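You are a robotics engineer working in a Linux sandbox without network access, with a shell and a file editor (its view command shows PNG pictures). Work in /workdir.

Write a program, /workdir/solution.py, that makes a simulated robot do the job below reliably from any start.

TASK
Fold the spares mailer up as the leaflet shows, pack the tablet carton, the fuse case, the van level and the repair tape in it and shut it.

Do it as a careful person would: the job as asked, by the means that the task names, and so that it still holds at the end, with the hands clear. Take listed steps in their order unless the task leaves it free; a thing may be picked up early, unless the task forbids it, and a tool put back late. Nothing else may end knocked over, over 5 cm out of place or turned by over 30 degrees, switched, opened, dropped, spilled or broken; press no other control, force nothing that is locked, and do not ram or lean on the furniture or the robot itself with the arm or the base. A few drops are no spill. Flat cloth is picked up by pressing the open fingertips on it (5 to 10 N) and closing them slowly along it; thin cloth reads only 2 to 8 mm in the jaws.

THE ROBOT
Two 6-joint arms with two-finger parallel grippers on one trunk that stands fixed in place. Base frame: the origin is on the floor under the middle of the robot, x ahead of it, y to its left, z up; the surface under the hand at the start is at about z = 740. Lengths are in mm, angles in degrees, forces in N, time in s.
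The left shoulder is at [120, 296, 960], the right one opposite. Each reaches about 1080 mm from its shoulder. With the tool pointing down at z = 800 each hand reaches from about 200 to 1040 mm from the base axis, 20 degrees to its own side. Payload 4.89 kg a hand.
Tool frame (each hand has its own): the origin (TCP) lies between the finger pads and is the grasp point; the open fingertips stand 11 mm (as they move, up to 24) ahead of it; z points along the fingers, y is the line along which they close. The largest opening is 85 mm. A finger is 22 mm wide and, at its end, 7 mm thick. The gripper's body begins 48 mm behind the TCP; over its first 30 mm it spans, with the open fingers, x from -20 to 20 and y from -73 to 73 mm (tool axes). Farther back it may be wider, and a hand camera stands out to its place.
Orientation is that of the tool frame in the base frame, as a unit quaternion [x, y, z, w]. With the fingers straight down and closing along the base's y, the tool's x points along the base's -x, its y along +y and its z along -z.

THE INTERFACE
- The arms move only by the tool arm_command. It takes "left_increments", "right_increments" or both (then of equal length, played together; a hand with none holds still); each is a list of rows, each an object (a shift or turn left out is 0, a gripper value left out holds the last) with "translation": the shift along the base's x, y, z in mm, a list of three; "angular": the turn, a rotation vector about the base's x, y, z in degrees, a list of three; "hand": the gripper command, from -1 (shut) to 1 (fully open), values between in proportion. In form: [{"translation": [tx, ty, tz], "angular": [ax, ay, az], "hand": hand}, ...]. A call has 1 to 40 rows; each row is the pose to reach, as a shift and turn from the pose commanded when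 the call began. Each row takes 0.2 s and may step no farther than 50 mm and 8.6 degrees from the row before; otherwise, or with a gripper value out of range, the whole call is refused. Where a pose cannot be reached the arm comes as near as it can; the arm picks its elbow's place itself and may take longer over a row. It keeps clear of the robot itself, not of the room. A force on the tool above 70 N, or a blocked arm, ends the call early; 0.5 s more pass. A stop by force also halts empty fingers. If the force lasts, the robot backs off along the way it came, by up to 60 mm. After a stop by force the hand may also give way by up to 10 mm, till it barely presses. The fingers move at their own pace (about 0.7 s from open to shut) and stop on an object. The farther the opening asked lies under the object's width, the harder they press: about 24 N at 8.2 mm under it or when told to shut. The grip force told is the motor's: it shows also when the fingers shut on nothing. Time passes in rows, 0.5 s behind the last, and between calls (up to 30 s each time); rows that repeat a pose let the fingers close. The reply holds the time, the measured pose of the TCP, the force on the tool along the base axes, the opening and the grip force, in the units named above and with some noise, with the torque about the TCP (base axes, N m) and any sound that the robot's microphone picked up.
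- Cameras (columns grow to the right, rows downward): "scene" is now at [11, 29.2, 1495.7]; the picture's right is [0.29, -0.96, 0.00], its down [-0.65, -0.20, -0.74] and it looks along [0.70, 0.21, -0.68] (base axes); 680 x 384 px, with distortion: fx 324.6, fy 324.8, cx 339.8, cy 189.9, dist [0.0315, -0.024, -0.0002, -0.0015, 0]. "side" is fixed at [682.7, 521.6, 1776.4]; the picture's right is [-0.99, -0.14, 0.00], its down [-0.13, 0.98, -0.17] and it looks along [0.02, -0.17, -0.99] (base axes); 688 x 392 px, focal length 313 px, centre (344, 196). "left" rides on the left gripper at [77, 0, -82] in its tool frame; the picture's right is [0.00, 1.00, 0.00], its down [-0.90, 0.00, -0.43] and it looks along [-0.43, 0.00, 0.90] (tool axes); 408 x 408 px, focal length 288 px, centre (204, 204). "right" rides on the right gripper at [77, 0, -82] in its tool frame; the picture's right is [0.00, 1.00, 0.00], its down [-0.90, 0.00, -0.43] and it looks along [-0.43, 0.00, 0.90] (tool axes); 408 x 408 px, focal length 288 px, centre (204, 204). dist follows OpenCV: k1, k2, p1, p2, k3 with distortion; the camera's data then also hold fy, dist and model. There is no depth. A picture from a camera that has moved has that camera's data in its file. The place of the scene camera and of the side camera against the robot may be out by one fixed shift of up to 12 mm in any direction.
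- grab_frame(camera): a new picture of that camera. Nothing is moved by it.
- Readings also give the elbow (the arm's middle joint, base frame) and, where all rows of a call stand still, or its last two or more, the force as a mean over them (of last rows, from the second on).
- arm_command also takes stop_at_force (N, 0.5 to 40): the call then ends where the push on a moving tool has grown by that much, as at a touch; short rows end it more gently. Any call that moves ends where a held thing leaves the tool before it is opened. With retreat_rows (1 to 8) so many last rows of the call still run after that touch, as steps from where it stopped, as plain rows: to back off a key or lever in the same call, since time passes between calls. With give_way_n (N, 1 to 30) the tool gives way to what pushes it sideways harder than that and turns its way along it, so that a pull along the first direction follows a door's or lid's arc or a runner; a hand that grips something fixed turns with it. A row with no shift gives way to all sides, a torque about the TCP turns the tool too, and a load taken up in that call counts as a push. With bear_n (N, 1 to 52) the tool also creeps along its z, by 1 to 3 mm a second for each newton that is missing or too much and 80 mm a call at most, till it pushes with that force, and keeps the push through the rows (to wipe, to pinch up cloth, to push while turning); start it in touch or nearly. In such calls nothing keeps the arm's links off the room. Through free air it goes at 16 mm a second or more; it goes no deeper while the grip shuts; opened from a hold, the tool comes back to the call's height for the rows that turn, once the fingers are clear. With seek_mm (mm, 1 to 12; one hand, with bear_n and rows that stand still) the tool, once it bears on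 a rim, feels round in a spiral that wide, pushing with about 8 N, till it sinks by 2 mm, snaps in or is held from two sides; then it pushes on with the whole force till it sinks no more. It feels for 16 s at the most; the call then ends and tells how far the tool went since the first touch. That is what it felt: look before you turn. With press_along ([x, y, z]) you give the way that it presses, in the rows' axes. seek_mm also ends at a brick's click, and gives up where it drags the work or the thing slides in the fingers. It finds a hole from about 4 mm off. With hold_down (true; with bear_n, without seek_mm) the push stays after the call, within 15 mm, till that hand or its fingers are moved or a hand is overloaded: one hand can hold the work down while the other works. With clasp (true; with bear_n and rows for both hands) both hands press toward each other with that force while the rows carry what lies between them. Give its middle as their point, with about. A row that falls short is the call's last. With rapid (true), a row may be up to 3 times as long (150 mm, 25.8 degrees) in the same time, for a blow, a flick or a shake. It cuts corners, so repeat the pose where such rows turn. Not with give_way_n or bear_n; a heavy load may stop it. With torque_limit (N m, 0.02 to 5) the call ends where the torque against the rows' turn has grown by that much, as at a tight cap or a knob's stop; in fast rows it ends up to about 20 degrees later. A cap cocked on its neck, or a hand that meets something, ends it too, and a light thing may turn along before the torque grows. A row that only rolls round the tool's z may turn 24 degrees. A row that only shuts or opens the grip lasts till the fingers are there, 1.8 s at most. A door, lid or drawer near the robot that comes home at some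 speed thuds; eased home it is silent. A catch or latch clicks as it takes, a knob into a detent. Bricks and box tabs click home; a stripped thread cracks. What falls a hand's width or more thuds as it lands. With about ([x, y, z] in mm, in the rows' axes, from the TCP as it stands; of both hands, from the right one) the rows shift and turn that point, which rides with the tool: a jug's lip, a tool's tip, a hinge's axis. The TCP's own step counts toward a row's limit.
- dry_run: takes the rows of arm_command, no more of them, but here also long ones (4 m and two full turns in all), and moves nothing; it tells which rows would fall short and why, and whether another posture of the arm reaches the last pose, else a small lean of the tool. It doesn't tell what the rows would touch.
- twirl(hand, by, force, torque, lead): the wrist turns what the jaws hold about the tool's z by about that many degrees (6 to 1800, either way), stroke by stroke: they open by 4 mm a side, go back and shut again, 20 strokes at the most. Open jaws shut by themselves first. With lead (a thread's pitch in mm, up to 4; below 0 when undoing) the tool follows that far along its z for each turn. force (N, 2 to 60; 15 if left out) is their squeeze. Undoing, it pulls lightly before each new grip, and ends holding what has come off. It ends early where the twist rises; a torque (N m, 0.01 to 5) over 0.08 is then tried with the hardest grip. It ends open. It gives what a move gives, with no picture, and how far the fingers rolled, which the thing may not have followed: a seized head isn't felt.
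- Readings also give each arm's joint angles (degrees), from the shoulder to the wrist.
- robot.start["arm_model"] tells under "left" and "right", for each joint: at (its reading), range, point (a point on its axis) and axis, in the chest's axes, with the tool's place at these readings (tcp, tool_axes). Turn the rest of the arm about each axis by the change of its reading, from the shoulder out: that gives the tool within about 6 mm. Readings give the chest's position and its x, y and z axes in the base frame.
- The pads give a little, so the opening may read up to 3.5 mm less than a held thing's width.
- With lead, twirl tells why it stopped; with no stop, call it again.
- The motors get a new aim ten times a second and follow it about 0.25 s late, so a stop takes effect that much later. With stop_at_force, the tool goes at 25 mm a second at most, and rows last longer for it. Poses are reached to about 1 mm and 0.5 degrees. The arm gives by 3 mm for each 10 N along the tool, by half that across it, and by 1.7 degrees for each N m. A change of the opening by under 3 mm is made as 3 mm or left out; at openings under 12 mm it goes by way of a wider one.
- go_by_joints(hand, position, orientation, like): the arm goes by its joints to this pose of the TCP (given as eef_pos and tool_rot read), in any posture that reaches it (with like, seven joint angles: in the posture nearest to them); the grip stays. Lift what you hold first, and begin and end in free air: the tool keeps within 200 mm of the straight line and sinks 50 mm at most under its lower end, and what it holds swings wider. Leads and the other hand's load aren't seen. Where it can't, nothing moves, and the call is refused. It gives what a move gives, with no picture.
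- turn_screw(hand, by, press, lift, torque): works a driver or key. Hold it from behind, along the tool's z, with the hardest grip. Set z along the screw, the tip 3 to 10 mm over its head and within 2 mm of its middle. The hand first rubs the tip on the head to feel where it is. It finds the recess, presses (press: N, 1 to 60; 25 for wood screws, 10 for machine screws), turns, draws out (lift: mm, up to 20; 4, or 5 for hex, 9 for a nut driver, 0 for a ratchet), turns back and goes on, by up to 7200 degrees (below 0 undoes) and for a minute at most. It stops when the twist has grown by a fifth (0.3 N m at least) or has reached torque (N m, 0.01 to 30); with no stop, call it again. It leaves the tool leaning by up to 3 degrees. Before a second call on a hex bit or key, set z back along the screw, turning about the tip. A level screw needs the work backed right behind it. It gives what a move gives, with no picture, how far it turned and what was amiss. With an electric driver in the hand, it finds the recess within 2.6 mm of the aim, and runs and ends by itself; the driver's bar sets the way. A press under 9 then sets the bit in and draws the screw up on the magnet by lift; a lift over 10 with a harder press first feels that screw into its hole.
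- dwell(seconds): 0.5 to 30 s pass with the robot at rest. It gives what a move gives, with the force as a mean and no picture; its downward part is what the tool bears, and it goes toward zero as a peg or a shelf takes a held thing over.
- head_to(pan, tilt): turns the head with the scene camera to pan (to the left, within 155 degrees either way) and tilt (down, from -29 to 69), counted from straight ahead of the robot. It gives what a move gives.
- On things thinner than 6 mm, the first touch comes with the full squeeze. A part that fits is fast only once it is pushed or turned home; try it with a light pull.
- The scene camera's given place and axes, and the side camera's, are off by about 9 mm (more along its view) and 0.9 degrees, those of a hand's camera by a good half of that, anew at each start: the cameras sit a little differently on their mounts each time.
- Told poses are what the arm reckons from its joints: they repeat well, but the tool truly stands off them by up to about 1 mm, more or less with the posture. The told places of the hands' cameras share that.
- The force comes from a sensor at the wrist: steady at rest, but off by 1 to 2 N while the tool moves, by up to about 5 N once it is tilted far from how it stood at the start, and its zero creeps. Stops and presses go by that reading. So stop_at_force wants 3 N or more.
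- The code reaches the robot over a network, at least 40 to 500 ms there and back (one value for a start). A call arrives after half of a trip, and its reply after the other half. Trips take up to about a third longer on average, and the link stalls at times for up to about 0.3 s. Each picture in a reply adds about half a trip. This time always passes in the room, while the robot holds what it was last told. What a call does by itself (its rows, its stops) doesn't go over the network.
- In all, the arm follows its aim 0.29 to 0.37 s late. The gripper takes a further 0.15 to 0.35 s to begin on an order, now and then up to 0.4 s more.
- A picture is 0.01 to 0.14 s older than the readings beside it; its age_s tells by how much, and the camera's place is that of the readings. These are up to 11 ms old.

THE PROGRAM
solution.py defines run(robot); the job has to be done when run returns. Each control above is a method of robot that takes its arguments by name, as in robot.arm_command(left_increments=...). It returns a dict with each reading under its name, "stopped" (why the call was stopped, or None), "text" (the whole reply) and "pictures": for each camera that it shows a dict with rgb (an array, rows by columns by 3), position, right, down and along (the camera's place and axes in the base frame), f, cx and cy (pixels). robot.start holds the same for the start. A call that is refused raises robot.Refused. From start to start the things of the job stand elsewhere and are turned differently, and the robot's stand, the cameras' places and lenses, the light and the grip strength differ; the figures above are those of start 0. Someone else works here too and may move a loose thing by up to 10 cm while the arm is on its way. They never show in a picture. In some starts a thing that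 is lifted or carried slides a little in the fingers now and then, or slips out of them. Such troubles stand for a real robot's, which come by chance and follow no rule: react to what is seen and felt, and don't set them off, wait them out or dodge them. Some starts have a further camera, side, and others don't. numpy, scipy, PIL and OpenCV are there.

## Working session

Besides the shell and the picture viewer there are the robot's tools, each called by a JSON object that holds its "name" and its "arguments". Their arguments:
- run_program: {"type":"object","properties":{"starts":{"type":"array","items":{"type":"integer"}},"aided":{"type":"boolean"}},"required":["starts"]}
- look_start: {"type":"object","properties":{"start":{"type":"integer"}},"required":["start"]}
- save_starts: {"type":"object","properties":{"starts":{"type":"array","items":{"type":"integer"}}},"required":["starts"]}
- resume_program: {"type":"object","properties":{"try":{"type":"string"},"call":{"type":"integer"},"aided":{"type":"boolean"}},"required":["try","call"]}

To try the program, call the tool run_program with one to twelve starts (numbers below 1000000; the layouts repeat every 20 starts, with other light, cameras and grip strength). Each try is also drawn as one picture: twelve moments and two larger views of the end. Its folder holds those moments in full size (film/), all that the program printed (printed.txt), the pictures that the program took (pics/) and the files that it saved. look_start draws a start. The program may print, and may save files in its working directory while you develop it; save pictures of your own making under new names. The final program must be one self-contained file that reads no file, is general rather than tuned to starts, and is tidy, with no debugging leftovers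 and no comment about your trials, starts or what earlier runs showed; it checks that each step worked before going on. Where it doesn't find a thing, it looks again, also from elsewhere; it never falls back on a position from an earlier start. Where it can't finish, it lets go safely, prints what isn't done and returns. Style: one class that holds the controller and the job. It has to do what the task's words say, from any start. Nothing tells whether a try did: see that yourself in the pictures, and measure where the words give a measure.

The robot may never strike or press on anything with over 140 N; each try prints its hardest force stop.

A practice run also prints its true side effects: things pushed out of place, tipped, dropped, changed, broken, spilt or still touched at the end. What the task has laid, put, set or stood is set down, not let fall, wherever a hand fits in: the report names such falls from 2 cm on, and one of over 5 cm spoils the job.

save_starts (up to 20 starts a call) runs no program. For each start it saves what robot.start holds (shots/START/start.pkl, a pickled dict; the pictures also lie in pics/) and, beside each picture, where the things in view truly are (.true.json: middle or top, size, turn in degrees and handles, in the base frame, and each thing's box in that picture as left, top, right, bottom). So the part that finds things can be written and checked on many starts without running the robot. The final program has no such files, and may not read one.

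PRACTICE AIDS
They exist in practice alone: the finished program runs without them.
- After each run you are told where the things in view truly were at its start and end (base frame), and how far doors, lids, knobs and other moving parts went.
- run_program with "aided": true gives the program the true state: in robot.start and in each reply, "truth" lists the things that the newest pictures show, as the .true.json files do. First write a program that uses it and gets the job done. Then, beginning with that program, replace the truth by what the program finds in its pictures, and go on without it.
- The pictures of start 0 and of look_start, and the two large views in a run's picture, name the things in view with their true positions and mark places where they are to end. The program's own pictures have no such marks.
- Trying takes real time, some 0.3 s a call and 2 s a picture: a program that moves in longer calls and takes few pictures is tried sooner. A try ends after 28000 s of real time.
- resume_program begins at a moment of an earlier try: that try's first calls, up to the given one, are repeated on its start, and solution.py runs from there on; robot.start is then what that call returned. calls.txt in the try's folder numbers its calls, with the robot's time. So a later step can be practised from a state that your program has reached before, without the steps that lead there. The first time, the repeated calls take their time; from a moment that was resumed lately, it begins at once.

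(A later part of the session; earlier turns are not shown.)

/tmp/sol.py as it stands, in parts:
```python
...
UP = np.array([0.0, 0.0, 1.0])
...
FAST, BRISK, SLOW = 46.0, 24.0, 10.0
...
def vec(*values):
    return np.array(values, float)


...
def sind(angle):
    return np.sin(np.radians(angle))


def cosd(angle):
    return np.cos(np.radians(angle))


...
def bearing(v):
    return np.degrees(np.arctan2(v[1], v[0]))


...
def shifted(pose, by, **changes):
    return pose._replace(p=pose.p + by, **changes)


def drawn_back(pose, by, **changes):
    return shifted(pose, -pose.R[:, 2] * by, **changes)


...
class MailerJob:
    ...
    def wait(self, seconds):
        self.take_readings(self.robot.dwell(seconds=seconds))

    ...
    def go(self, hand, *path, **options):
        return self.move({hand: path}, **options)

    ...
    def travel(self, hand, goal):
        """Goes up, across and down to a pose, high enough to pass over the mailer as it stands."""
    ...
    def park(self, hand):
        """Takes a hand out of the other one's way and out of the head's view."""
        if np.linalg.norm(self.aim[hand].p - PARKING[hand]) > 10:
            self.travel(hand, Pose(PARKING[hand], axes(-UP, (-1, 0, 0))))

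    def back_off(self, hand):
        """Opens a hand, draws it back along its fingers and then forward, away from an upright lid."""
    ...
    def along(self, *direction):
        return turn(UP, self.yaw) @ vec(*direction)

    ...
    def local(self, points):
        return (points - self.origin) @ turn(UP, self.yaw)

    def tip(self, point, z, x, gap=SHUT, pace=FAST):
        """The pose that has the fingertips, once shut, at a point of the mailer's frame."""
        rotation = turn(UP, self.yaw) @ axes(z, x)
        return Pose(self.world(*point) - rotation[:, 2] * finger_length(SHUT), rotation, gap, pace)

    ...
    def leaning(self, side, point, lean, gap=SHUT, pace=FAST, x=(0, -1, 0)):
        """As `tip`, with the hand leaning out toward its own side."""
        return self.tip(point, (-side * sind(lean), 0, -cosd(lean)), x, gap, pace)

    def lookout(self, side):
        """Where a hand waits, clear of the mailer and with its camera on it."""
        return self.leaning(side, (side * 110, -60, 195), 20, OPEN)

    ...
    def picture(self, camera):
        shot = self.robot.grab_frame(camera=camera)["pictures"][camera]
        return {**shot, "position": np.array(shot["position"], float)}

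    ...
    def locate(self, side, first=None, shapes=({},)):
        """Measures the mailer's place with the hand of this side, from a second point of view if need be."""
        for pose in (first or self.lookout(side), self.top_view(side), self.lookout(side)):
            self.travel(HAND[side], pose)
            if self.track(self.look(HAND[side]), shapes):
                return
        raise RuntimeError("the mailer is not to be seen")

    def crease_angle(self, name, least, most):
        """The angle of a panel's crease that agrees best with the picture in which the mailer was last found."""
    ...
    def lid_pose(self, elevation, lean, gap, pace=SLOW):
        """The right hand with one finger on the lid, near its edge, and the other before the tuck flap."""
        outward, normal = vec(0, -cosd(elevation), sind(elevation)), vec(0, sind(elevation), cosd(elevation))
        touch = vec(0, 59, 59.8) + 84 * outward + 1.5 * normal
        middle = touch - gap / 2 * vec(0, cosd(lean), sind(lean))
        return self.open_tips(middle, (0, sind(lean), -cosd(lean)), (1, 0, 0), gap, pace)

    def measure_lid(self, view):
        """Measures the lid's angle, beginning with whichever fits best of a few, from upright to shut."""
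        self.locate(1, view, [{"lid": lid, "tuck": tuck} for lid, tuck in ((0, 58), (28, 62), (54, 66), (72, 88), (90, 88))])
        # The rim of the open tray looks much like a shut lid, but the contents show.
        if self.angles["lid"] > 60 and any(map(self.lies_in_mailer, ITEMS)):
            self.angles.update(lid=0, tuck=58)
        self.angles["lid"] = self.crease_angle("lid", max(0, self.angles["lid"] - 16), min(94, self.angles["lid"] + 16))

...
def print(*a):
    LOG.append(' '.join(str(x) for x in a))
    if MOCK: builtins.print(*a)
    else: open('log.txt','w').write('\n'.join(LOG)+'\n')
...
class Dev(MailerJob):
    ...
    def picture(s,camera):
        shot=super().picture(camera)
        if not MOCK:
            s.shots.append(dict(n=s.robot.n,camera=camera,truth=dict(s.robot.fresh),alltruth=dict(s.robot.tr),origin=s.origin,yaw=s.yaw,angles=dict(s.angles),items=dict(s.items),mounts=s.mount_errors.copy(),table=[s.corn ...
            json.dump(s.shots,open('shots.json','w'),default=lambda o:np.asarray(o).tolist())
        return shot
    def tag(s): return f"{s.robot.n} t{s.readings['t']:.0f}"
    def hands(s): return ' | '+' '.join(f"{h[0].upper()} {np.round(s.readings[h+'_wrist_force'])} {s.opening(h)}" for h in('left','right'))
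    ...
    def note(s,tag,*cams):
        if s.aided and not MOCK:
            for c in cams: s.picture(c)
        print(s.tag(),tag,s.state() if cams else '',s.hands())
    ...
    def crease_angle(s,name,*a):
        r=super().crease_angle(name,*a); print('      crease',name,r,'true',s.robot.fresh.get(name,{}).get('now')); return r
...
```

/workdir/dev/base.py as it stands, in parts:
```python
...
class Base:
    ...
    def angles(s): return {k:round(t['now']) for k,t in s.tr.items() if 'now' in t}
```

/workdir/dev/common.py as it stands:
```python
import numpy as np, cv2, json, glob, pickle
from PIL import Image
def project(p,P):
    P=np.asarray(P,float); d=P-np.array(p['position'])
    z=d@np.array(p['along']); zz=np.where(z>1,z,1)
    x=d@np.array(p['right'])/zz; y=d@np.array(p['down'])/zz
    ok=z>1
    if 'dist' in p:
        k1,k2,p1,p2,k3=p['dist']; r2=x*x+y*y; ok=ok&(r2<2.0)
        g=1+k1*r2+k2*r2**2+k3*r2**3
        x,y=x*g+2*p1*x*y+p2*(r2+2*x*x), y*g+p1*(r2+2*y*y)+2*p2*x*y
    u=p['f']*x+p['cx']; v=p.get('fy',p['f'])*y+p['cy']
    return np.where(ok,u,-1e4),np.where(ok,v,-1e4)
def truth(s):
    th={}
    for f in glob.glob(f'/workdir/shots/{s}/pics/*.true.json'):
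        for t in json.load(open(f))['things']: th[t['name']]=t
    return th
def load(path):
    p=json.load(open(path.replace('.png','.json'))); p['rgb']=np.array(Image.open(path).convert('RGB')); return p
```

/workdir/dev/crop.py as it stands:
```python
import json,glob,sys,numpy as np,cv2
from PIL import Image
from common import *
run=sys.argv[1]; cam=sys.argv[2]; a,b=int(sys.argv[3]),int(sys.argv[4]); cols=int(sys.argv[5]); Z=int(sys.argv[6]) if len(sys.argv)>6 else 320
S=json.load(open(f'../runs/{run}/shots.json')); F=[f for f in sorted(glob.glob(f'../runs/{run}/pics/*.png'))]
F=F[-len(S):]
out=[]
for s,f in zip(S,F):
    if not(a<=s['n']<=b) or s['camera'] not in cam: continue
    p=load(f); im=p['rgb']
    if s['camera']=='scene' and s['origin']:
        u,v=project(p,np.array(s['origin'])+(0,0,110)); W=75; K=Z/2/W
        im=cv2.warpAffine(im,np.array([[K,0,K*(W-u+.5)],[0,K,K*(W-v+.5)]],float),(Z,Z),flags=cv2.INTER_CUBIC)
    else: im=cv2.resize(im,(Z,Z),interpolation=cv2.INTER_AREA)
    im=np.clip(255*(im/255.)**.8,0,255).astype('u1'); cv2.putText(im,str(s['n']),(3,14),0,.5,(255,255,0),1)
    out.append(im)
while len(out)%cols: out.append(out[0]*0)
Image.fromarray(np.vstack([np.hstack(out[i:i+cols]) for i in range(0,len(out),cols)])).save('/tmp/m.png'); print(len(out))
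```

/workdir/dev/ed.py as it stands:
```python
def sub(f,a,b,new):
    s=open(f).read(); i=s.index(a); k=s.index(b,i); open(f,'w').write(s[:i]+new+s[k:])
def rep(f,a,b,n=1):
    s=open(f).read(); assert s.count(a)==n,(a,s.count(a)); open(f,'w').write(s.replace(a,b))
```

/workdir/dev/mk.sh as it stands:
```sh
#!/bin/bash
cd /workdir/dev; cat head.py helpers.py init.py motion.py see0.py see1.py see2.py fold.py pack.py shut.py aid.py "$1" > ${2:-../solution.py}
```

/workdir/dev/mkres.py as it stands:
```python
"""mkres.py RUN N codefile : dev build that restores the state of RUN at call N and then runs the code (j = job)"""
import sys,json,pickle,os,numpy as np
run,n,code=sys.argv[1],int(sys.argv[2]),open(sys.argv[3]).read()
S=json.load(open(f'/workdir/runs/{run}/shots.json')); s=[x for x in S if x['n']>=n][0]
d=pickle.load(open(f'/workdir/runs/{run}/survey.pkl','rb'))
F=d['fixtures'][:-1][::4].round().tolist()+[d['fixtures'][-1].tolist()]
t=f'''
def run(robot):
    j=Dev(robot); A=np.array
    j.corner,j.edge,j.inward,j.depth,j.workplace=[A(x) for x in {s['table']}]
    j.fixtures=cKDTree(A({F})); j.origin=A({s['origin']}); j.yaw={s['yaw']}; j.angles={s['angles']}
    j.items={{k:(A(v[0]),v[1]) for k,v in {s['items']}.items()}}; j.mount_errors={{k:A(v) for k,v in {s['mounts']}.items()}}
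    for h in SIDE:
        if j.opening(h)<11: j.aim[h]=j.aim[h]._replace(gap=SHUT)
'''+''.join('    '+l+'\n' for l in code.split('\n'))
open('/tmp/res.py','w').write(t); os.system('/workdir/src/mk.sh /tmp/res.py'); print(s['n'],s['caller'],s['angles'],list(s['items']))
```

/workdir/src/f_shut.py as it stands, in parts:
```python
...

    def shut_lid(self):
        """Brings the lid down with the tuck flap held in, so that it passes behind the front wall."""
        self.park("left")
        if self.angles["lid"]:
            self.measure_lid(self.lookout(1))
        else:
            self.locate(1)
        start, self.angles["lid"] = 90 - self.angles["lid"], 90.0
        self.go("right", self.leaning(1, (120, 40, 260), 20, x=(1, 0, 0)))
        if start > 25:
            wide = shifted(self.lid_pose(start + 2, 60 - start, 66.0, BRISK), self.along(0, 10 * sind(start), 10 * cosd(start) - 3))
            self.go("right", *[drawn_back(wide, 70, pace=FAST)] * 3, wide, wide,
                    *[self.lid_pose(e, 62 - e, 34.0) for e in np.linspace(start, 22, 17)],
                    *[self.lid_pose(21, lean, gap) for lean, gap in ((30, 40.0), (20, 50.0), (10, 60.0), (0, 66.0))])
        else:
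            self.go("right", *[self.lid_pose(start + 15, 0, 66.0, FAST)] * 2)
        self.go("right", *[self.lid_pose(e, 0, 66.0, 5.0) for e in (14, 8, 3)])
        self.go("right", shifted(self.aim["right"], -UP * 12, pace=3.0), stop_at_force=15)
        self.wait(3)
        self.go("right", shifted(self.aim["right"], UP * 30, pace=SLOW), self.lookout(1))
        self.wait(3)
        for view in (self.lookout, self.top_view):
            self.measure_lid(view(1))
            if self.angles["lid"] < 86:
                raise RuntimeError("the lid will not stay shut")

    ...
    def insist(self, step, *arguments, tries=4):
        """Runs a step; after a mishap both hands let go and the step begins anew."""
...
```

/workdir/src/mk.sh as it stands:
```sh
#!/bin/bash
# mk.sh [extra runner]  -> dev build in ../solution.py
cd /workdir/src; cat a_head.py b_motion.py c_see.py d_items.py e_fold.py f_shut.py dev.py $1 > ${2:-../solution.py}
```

```bash
cd /workdir/dev; cat $(ls -d ../runs/* | tail -1)/log.txt; python3 crop.py 047_start147 left 0 999 5 380
```

```text
4 t935 track r True 0.12/0.12/0.32/0.23/0.18 moved 4 off [0.1 2.2] 0.0 tilt 0 tuck=51 rw=95
      crease lid 54.0 true 53.0
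      crease tuck 54.0 true 50.9
8 t944 first {'lid': 53.0, 'tuck': 50.9, 'back': 91.3, 'front': 90.9} 0 [0.1 2.2 1. ]  | L [ 2.  2. -2.] 85.2 R [ 0.  0. -1.] 67.6 0.1
11 t948 64.8 {'lid': 54.1, 'tuck': 60.9, 'back': 91.1, 'front': 90.7} 0 [0.1 2.2 1. ]  | L [ 2.  1. -2.] 85.2 R [ 0.  0. -0.] 64.7 0.2
14 t950 79.2 {'lid': 56.8, 'tuck': 68.4, 'back': 90.9, 'front': 90.7} 0 [0.1 6.2 1. ]  | L [ 2.  2. -2.] 85.2 R [-1. -0. -0.] 59.1 1.1
17 t953 93.6 {'lid': 58.0, 'tuck': 69.4, 'back': 90.8, 'front': 90.6} 0 [ 0.9 17.2  1. ]  | L [ 1.  1. -2.] 85.2 R [-1. -1. -0.] 47.2 0.1
20 t956 108.0 {'lid': 59.5, 'tuck': 68.2, 'back': 90.8, 'front': 90.6} 0 [ 0.8 23.2  1. ]  | L [ 2.  1. -3.] 85.2 R [-1.  0. -1.] 34.1 0.7
23 t959 27 {'lid': 65.2, 'tuck': 67.4, 'back': 90.8, 'front': 90.6} 0 [ 0.7 25.2  1. ]  | L [ 2.  2. -3.] 85.2 R [-1. -0. -0.] 34.1 0.1
26 t962 16 {'lid': 76.4, 'tuck': 63.3, 'back': 90.8, 'front': 90.6} 0 [ 0.7 25.2  1. ]  | L [ 2.  1. -2.] 85.2 R [ 0.  0. -0.] 34.5 0.6
29 t966 open {'lid': 76.9, 'tuck': 63.0, 'back': 90.8, 'front': 90.6} 0 [ 0.7 26.2  1. ]  | L [ 2.  1. -2.] 85.2 R [0. 0. 0.] 66.8 0.5
32 t969 3 {'lid': 85.6, 'tuck': 53.9, 'back': 90.8, 'front': 90.8} 0 [ 0.7 26.2  1. ]  | L [ 2.  1. -2.] 85.2 R [ 1. -2.  4.] 67.2 1.0
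10
```

View /tmp/m.png

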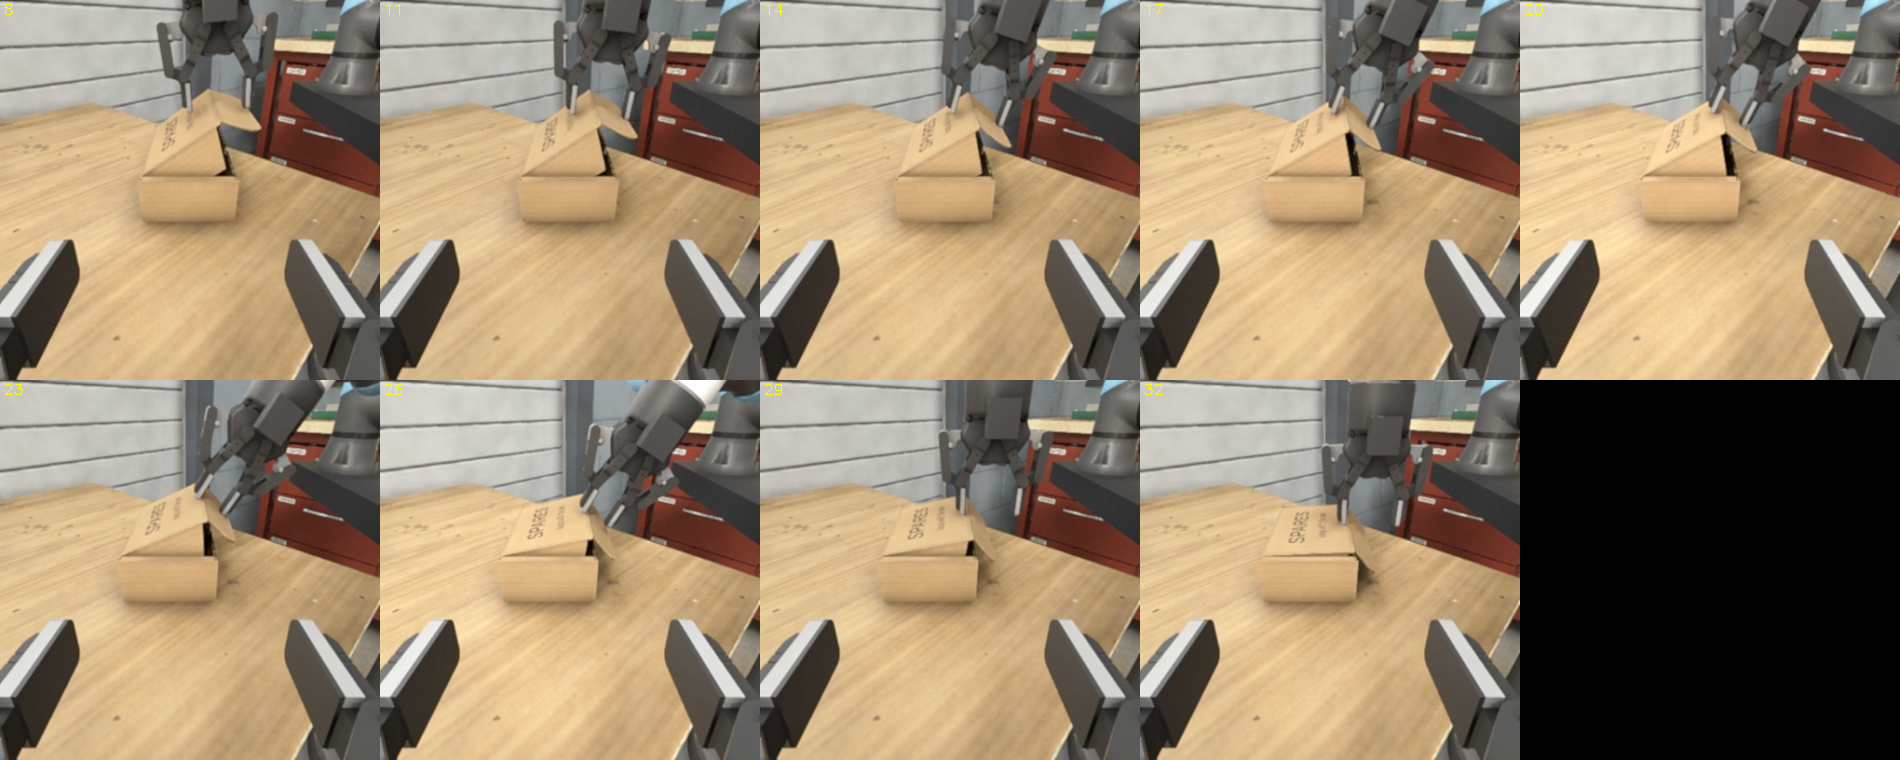

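```bash
cd /workdir/dev; cat > /tmp/c1.py <<'E'
self=j
def look(tag):
    j.picture('scene')
    t=j.robot.tr
    print(j.tag(),tag,{k:round(t[k]['now'],1) for k in('lid','tuck','back','front')},t['spares mailer']['tilt'],j.local(vec(*t['spares mailer']['centre'])),j.hands(),j.readings['right_grasp_force'])
j.angles["lid"]=90.0
j.measure_lid(j.lookout(1))
tuck=j.crease_angle('tuck',20,100)
start=90-j.angles['lid']
prop=j.tip((-10,69,35),(1,-1,-1.9),(-1,1,0),pace=BRISK)
j.travel('left',shifted(prop,j.along(-30,45,50),pace=FAST)); j.go('left',shifted(prop,j.along(0,12,0)),prop._replace(pace=SLOW)); look('prop'); print(j.readings['text'])
def nip(e,tuck,d,pace=SLOW):
    span=vec(25.4+d*cosd(tuck)+1.5*sind(tuck),1.5+d*sind(tuck)-1.5*cosd(tuck))
    return j.lid_pose(e,bearing(span)-e,np.linalg.norm(span),pace)
self.go("right", self.leaning(1, (120, 40, 260), 20, x=(1, 0, 0)))
first=nip(start+4,tuck,48,BRISK)
self.go('right',*[drawn_back(first,70,pace=FAST)]*3,first); look('first')
T=np.linspace(tuck,108,16)
for k in range(0,16,4):
    self.go('right',*[nip(start+1,t,np.interp(t,(75,108),(48,31))) for t in T[k:k+4]]); look(T[k+3])
self.go("right",*[self.lid_pose(e, 62 - e, 34.0) for e in np.arange(start,27,-3)]); look(27)
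self.go("right",*[self.lid_pose(e, l, 34.0) for e,l in np.linspace((27,35),(16,30),5)]); look(16)
self.go("right",*[self.lid_pose(15, l, g) for l,g in np.linspace((30,34),(0,66),9)]); look('open')
self.go("right", *[self.lid_pose(e, 0, 66.0, 5.0) for e in (8, 3)]); look(3)
E
python3 mkres.py 044_start147 404 /tmp/c1.py >/dev/null
```

```text
(no output)
```

{"name": "resume_program", "arguments": {"try": "044_start147", "call": 404, "aided": true}}

```text
start 147: the program ran to its end; ended at 972 s after 26 calls; force stops 0; side effects: spares lid is still touched; picture: runs/048_start147/film.png
truly, at the start (base frame, mm): spares mailer middle [748.0, 360.0, 741.0], turned -116.0 degrees; tablet carton middle [1058.0, 505.0, 749.0], turned 104.0 degrees; spares mailer inside top [751.0, 358.0, 743.0], turned -116.0 degrees; fuse case middle [946.0, 470.0, 749.0], turned 47.0 degrees; van level middle [572.0, 169.0, 748.0], turned 68.0 degrees; repair tape middle [718.0, 73.0, 749.0], turned 24.0 degrees; spares mailer right inner wall middle [664.0, 187.0, 741.0], turned to 0.0 degrees (shut 90.0, open 0.0); spares mailer front wall middle [671.0, 397.0, 741.0], turned to 0.0 degrees (shut 90.0, open 0.0); spares mailer right front ear middle [620.0, 289.0, 741.0], turned to -0.0 degrees (shut 90.0, open 0.0); spares mailer right wall top middle [678.0, 216.0, 741.0], turned to 0.0 degrees (shut 90.0, open 0.0); spares mailer left front ear middle [725.0, 504.0, 741.0], turned to -0.0 degrees (shut 90.0, open 0.0); spares mailer right back ear middle [771.0, 215.0, 741.0], turned to 0.0 degrees (shut 90.0, open 0.0); spares mailer right outer wall middle [692.0, 245.0, 741.0], turned to -0.0 degrees (shut 90.0, open 0.0); spares mailer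 right lid wing middle [854.0, 188.0, 741.0], turned to 0.0 degrees (shut 90.0, open 0.0); spares mailer left outer wall middle [804.0, 474.0, 741.0], turned to -0.0 degrees (shut 90.0, open 0.0)
truly, at the end (base frame, mm): spares mailer middle [514.0, 0.0, 741.0], turned -91.0 degrees; spares mailer back wall middle [570.0, -1.0, 771.0], turned to 90.5 degrees (shut 90.0, open 0.0); spares mailer tuck flap middle [460.0, 0.0, 780.0], turned to 92.8 degrees (shut 90.0, open 0.0); spares mailer front wall middle [457.0, 0.0, 770.0], turned to 89.6 degrees (shut 90.0, open 0.0); spares mailer lid middle [515.0, 0.0, 802.0], turned to 86.6 degrees (shut 90.0, open 0.0); spares mailer left lid wing middle [514.0, 86.0, 781.0], turned to 91.6 degrees (shut 90.0, open 0.0); spares mailer left inner wall middle [515.0, 91.0, 772.0], turned to 96.6 degrees (shut 90.0, open 0.0); spares mailer left wall top middle [515.0, 95.0, 800.0], turned to 82.6 degrees (shut 90.0, open 0.0); spares mailer left front ear middle [483.0, 95.0, 769.0], turned to 89.5 degrees (shut 90.0, open 0.0); spares mailer right lid wing middle [512.0, -86.0, 781.0], turned to 94.7 degrees (shut 90.0, open 0.0); spares mailer left outer wall middle [515.0, 98.0, 771.0], turned to 89.6 degrees (shut 90.0, open 0.0); spares mailer right front ear middle [481.0, -95.0, 769.0], turned to 89.5 degrees (shut 90.0, open 0.0); spares mailer right wall top middle [513.0, -95.0, 800.0], turned to 81.2 degrees (shut 90.0, open 0.0); spares mailer right inner wall middle [513.0, -92.0, 772.0], turned to 98.1 degrees (shut 90.0, open 0.0); spares mailer right outer wall middle [513.0, -99.0, 771.0], turned to 89.6 degrees (shut 90.0, open 0.0)
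truly, parts that move: spares mailer right inner wall turns from 90 (shut) to 0 (open) degrees: 0 at the start, 0 to 98.1 on the way, 98.1 at the end; spares mailer front wall turns from 90 (shut) to 0 (open) degrees: 0 at the start, 0 to 90.9 on the way, 89.6 at the end; spares mailer right front ear turns from 90 (shut) to 0 (open) degrees: -0 at the start, -0 to 89.5 on the way, 89.5 at the end; spares mailer right wall top turns from 90 (shut) to 0 (open) degrees: 0 at the start, 0 to 81.2 on the way, 81.2 at the end; spares mailer left front ear turns from 90 (shut) to 0 (open) degrees: -0 at the start, -0 to 89.5 on the way, 89.5 at the end; spares mailer right back ear turns from 90 (shut) to 0 (open) degrees: 0 at the start, 0 to 0 on the way, 0 at the end; spares mailer right outer wall turns from 90 (shut) to 0 (open) degrees: -0 at the start, -0 to 89.6 on the way, 89.6 at the end; spares mailer right lid wing turns from 90 (shut) to 0 (open) degrees: 0 at the start, 0 to 94.7 on the way, 94.7 at the end
```

```bash
cd /workdir/dev; cat $(ls -d ../runs/* | tail -1)/log.txt; python3 crop.py 048_start147 scene 0 999 6 300
```

```text
3 t931 track r True 0.12/0.14/0.33/0.23/0.17 moved 4 off [-0.1  2.3] 0.0 tilt 0 tuck=51 rw=95
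      crease lid 54.0 true 53.0
      crease tuck 54.0 true 50.9
6 t942 prop {'lid': 53.0, 'tuck': 50.9, 'back': 91.3, 'front': 90.9} 0 [-0.1  2.3  1. ]  | L [ 1. -0. -1.] 0.0 R [-0.  0. -1.] 85.2 0.1
t: 942.3
left_eef_pos: [591.5, 18.7, 794.4]
left_tool_rot: [0.88, 0.355, -0.294, 0.118]
left_wrist_force: [0.6, -0.3, -0.8]
left_moment: [-0.05, 0.13, -0.12]
left_grip_width: 0.0
left_grasp_force: 16.0
left_joint angles: [14.3, 43.3, 0.0, 85.2, 107.0, 59.3, -127.8]
left_elbow: [340.9, 341.1, 1269.1]
right_eef_pos: [451.7, -114.2, 957.9]
right_tool_rot: [0.012, 0.984, 0.176, 0.002]
right_wrist_force: [-0.5, 0.5, -0.7]
right_moment: [-0.05, -0.02, 0.0]
right_grip_width: 85.2
right_grasp_force: 0.1
right_joint angles: [12.3, -0.5, 0.0, 122.7, 127.1, 70.3, 14.5]
right_elbow: [55.1, -414.0, 1384.9]
left joints allow a turn about the tool's z of: [40.0, -300.0]
chest position: [-0.1, -0.2, 960.0]
chest axes: [[1.0, 0.0, 0.0], [0.0, 1.0, 0.0], [0.0, 0.0, 1.0]]
head pan, tilt: [8.0, 47.1]
9 t949 first {'lid': 53.0, 'tuck': 50.9, 'back': 91.3, 'front': 90.9} 0 [-0.1  2.3  1. ]  | L [ 0. -0. -1.] 0.0 R [ 0. -0. -1.] 68.0 0.1
11 t951 64.8 {'lid': 54.1, 'tuck': 60.6, 'back': 91.2, 'front': 90.8} 0 [-0.1  2.3  1. ]  | L [ 1. -0. -1.] 0.0 R [-0.  0. -0.] 65.3 0.5
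13 t954 79.2 {'lid': 55.7, 'tuck': 73.4, 'back': 91.0, 'front': 90.7} 0 [-0.1  3.3  1. ]  | L [ 1. -0. -1.] 0.0 R [-1.  1. -0.] 58.8 0.5
15 t956 93.6 {'lid': 53.9, 'tuck': 89.7, 'back': 90.4, 'front': 90.7} 0 [-0.1  3.3  1. ]  | L [ 2. -0. -1.] 0.0 R [-2. -0. -1.] 47.6 1.4
17 t958 108.0 {'lid': 53.3, 'tuck': 103.9, 'back': 89.9, 'front': 90.6} 0 [-0.1  3.3  1. ]  | L [ 3.  0. -1.] 0.0 R [-4. -1.  0.] 36.0 1.8
   STOP 18 stopped in row 3 (right hand): the held thing left the tool; the commanded pose is now the measured one _run_code/_run_module_as_main
20 t962 27 {'lid': 63.2, 'tuck': 105.8, 'back': 90.0, 'front': 90.6} 0 [-0.1  3.3  1. ]  | L [ 4.  0. -1.] 0.0 R [-4. -0.  1.] 34.8 1.8
22 t965 16 {'lid': 73.0, 'tuck': 101.1, 'back': 90.2, 'front': 89.6} 0 [-0.1  2.3  1. ]  | L [ 1.  0. -1.] 0.0 R [-1. -0.  1.] 34.5 0.0
24 t968 open {'lid': 74.6, 'tuck': 100.5, 'back': 90.2, 'front': 89.6} 0 [-0.1  2.3  1. ]  | L [ 0. -0. -1.] 0.0 R [ 1. -1. -0.] 66.4 0.4
26 t971 3 {'lid': 86.6, 'tuck': 92.8, 'back': 90.4, 'front': 89.6} 0 [-0.1  2.3  1. ]  | L [ 0. -0. -1.] 0.0 R [1. 1. 1.] 66.4 0.9
12
```

```bash
cd /workdir/src; PYTHONPATH=../dev python3 - <<'E'
from ed import *
sub('f_shut.py','    def shut_lid(self):','        self.go("right", shifted(self.aim["right"], -UP * 12','''    def shut_lid(self):
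        """Brings the lid down with the tuck flap held in, so that it passes behind the front wall."""
        self.park("left")
        if self.angles["lid"]:
            self.measure_lid(self.lookout(1))
        else:
            self.locate(1)
        start, self.angles["lid"] = 90 - self.angles["lid"], 90.0
        if 25 < start < 70:
            # Under a lid that is partly down, a push on the flap would slide the mailer back.
            backstop = self.tip((-10, 68, 35), (1, -1, -1.9), (-1, 0, 0), pace=SLOW)
            self.travel("left", shifted(backstop, self.along(-30, 45, 50), pace=FAST))
            self.go("left", shifted(backstop, self.along(0, 12, 0), pace=BRISK), backstop)
        self.go("right", self.leaning(1, (120, 40, 260), 20, x=(1, 0, 0)))
        if start > 25:
            wide = shifted(self.lid_pose(start + 2, 60 - start, 66.0, BRISK), self.along(0, 10 * sind(start), 10 * cosd(start) - 3))
            self.go("right", *[drawn_back(wide, 70, pace=FAST)] * 3, wide, wide, *[self.lid_pose(start, 62 - start, 34.0)] * 3,
                    *[self.lid_pose(e, min(62 - e, 22 + e / 2), 34.0) for e in np.arange(start, 14, -2)])
            self.go("right", *[self.lid_pose(15, lean, gap) for lean, gap in np.linspace((30, 34), (0, 66), 9)])
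        else:
            self.go("right", *[self.lid_pose(start + 15, 0, 66.0, FAST)] * 2)
        self.go("right", *[self.lid_pose(e, 0, 66.0, 5.0) for e in (14, 8, 3)])
''')
rep('f_shut.py','''        self.go("right", shifted(self.aim["right"], UP * 30, pace=SLOW), self.lookout(1))
        self.wait(3)
''','''        self.go("right", shifted(self.aim["right"], UP * 30, pace=SLOW), self.lookout(1))
        self.back_off("left")
        self.park("left")
        self.wait(3)
''',1)
E
sed -n '/def shut_lid/,/def shut(self/p' f_shut.py; cd ../dev; cat > /tmp/c1.py <<'E'
j.insist(j.shut_lid); j.note('end','scene')
E
python3 mkres.py 044_start147 404 /tmp/c1.py >/dev/null
```

```text
    def shut_lid(self):
        """Brings the lid down with the tuck flap held in, so that it passes behind the front wall."""
        self.park("left")
        if self.angles["lid"]:
            self.measure_lid(self.lookout(1))
        else:
            self.locate(1)
        start, self.angles["lid"] = 90 - self.angles["lid"], 90.0
        if 25 < start < 70:
            # Under a lid that is partly down, a push on the flap would slide the mailer back.
            backstop = self.tip((-10, 68, 35), (1, -1, -1.9), (-1, 0, 0), pace=SLOW)
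            self.travel("left", shifted(backstop, self.along(-30, 45, 50), pace=FAST))
            self.go("left", shifted(backstop, self.along(0, 12, 0), pace=BRISK), backstop)
        self.go("right", self.leaning(1, (120, 40, 260), 20, x=(1, 0, 0)))
        if start > 25:
            wide = shifted(self.lid_pose(start + 2, 60 - start, 66.0, BRISK), self.along(0, 10 * sind(start), 10 * cosd(start) - 3))
            self.go("right", *[drawn_back(wide, 70, pace=FAST)] * 3, wide, wide, *[self.lid_pose(start, 62 - start, 34.0)] * 3,
                    *[self.lid_pose(e, min(62 - e, 22 + e / 2), 34.0) for e in np.arange(start, 14, -2)])
            self.go("right", *[self.lid_pose(15, lean, gap) for lean, gap in np.linspace((30, 34), (0, 66), 9)])
        else:
            self.go("right", *[self.lid_pose(start + 15, 0, 66.0, FAST)] * 2)
        self.go("right", *[self.lid_pose(e, 0, 66.0, 5.0) for e in (14, 8, 3)])
        self.go("right", shifted(self.aim["right"], -UP * 12, pace=3.0), stop_at_force=15)
        self.wait(3)
        self.go("right", shifted(self.aim["right"], UP * 30, pace=SLOW), self.lookout(1))
        self.back_off("left")
        self.park("left")
        self.wait(3)
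        for view in (self.lookout, self.top_view):
            self.measure_lid(view(1))
            if self.angles["lid"] < 86:
                raise RuntimeError("the lid will not stay shut")

    def shut(self):
```

{"name": "resume_program", "arguments": {"try": "044_start147", "call": 404, "aided": true}}

```text
start 147: the program ran to its end; ended at 994 s after 26 calls; force stops 0; side effects: none; picture: runs/049_start147/film.png
truly, at the start (base frame, mm): spares mailer middle [748.0, 360.0, 741.0], turned -116.0 degrees; tablet carton middle [1058.0, 505.0, 749.0], turned 104.0 degrees; spares mailer inside top [751.0, 358.0, 743.0], turned -116.0 degrees; fuse case middle [946.0, 470.0, 749.0], turned 47.0 degrees; van level middle [572.0, 169.0, 748.0], turned 68.0 degrees; repair tape middle [718.0, 73.0, 749.0], turned 24.0 degrees; spares mailer right inner wall middle [664.0, 187.0, 741.0], turned to 0.0 degrees (shut 90.0, open 0.0); spares mailer front wall middle [671.0, 397.0, 741.0], turned to 0.0 degrees (shut 90.0, open 0.0); spares mailer right front ear middle [620.0, 289.0, 741.0], turned to -0.0 degrees (shut 90.0, open 0.0); spares mailer right wall top middle [678.0, 216.0, 741.0], turned to 0.0 degrees (shut 90.0, open 0.0); spares mailer left front ear middle [725.0, 504.0, 741.0], turned to -0.0 degrees (shut 90.0, open 0.0); spares mailer right back ear middle [771.0, 215.0, 741.0], turned to 0.0 degrees (shut 90.0, open 0.0); spares mailer right outer wall middle [692.0, 245.0, 741.0], turned to -0.0 degrees (shut 90.0, open 0.0); spares mailer right lid wing middle [854.0, 188.0, 741.0], turned to 0.0 degrees (shut 90.0, open 0.0); spares mailer left outer wall middle [804.0, 474.0, 741.0], turned to -0.0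 degrees (shut 90.0, open 0.0)
truly, at the end (base frame, mm): spares mailer middle [502.0, -1.0, 741.0], turned -89.0 degrees; spares mailer right wall top middle [503.0, -96.0, 800.0], turned to 81.1 degrees (shut 90.0, open 0.0); spares mailer lid middle [502.0, -1.0, 797.0], turned to 91.5 degrees (shut 90.0, open 0.0); spares mailer right lid wing middle [504.0, -86.0, 776.0], turned to 94.7 degrees (shut 90.0, open 0.0); spares mailer right inner wall middle [503.0, -92.0, 772.0], turned to 98.1 degrees (shut 90.0, open 0.0); spares mailer right outer wall middle [503.0, -99.0, 771.0], turned to 89.6 degrees (shut 90.0, open 0.0); spares mailer back wall middle [558.0, 0.0, 771.0], turned to 90.9 degrees (shut 90.0, open 0.0); spares mailer front wall middle [445.0, -2.0, 770.0], turned to 89.4 degrees (shut 90.0, open 0.0); spares mailer tuck flap middle [448.0, -2.0, 769.0], turned to 88.1 degrees (shut 90.0, open 0.0); spares mailer left wall top middle [500.0, 95.0, 800.0], turned to 82.6 degrees (shut 90.0, open 0.0); spares mailer left lid wing middle [501.0, 86.0, 776.0], turned to 91.6 degrees (shut 90.0, open 0.0); spares mailer left inner wall middle [500.0, 91.0, 772.0], turned to 96.6 degrees (shut 90.0, open 0.0); spares mailer left outer wall middle [500.0, 98.0, 771.0], turned to 89.6 degrees (shut 90.0, open 0.0)
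truly, parts that move: spares mailer right inner wall turns from 90 (shut) to 0 (open) degrees: 0 at the start, 0 to 98.1 on the way, 98.1 at the end; spares mailer front wall turns from 90 (shut) to 0 (open) degrees: 0 at the start, 0 to 90.9 on the way, 89.4 at the end; spares mailer right front ear turns from 90 (shut) to 0 (open) degrees: -0 at the start, -0 to -0 on the way, -0 at the end; spares mailer right wall top turns from 90 (shut) to 0 (open) degrees: 0 at the start, 0 to 81.2 on the way, 81.1 at the end; spares mailer left front ear turns from 90 (shut) to 0 (open) degrees: -0 at the start, -0 to -0 on the way, -0 at the end; spares mailer right back ear turns from 90 (shut) to 0 (open) degrees: 0 at the start, 0 to 0 on the way, 0 at the end; spares mailer right outer wall turns from 90 (shut) to 0 (open) degrees: -0 at the start, -0 to 89.6 on the way, 89.6 at the end; spares mailer right lid wing turns from 90 (shut) to 0 (open) degrees: 0 at the start, 0 to 94.7 on the way, 94.7 at the end
```

```bash
cd /workdir/dev; cat $(ls -d ../runs/* | tail -1)/log.txt
```

```text
3 t931 track r True 0.12/0.14/0.33/0.23/0.17 moved 4 off [-0.1  2.3] 0.0 tilt 0 tuck=51 rw=95
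      crease lid 54.0 true 53.0
   STOP 7 stopped in row 25 (right hand): the held thing left the tool; the commanded pose is now the measured one shut_lid/_run_code
13 t962 wait[3] off [-0.1  2.3] 0.0 tilt 0 tuck=88 rw=95  | L [ 1.  0. -0.] 0.0 R [ 1. -1.  6.] 68.0
19 t980 wait[3] off [ 1.2 -9.6] 2.0 tilt 0 rw=95 tuck=88  | L [ 0. -1.  0.] 27.9 R [-1.  0. -1.] 85.2
22 t983 track r True 0.23/0.26/0.29/0.30/0.38 moved 11 off [0.7 1.4] -0.1 tilt 0 rw=95
      crease lid 92.0 true 91.5
25 t990 track r True 0.25/0.26/0.30/0.29/0.39 moved 1 off [0.9 0.8] -0.8 tilt 0 rw=95
      crease lid 92.0 true 91.5
26 t990 end off [0.9 0.8] -0.8 tilt 0 rw=95  | L [ 0. -0.  1.] 27.9 R [-0.  0. -1.] 85.2
```

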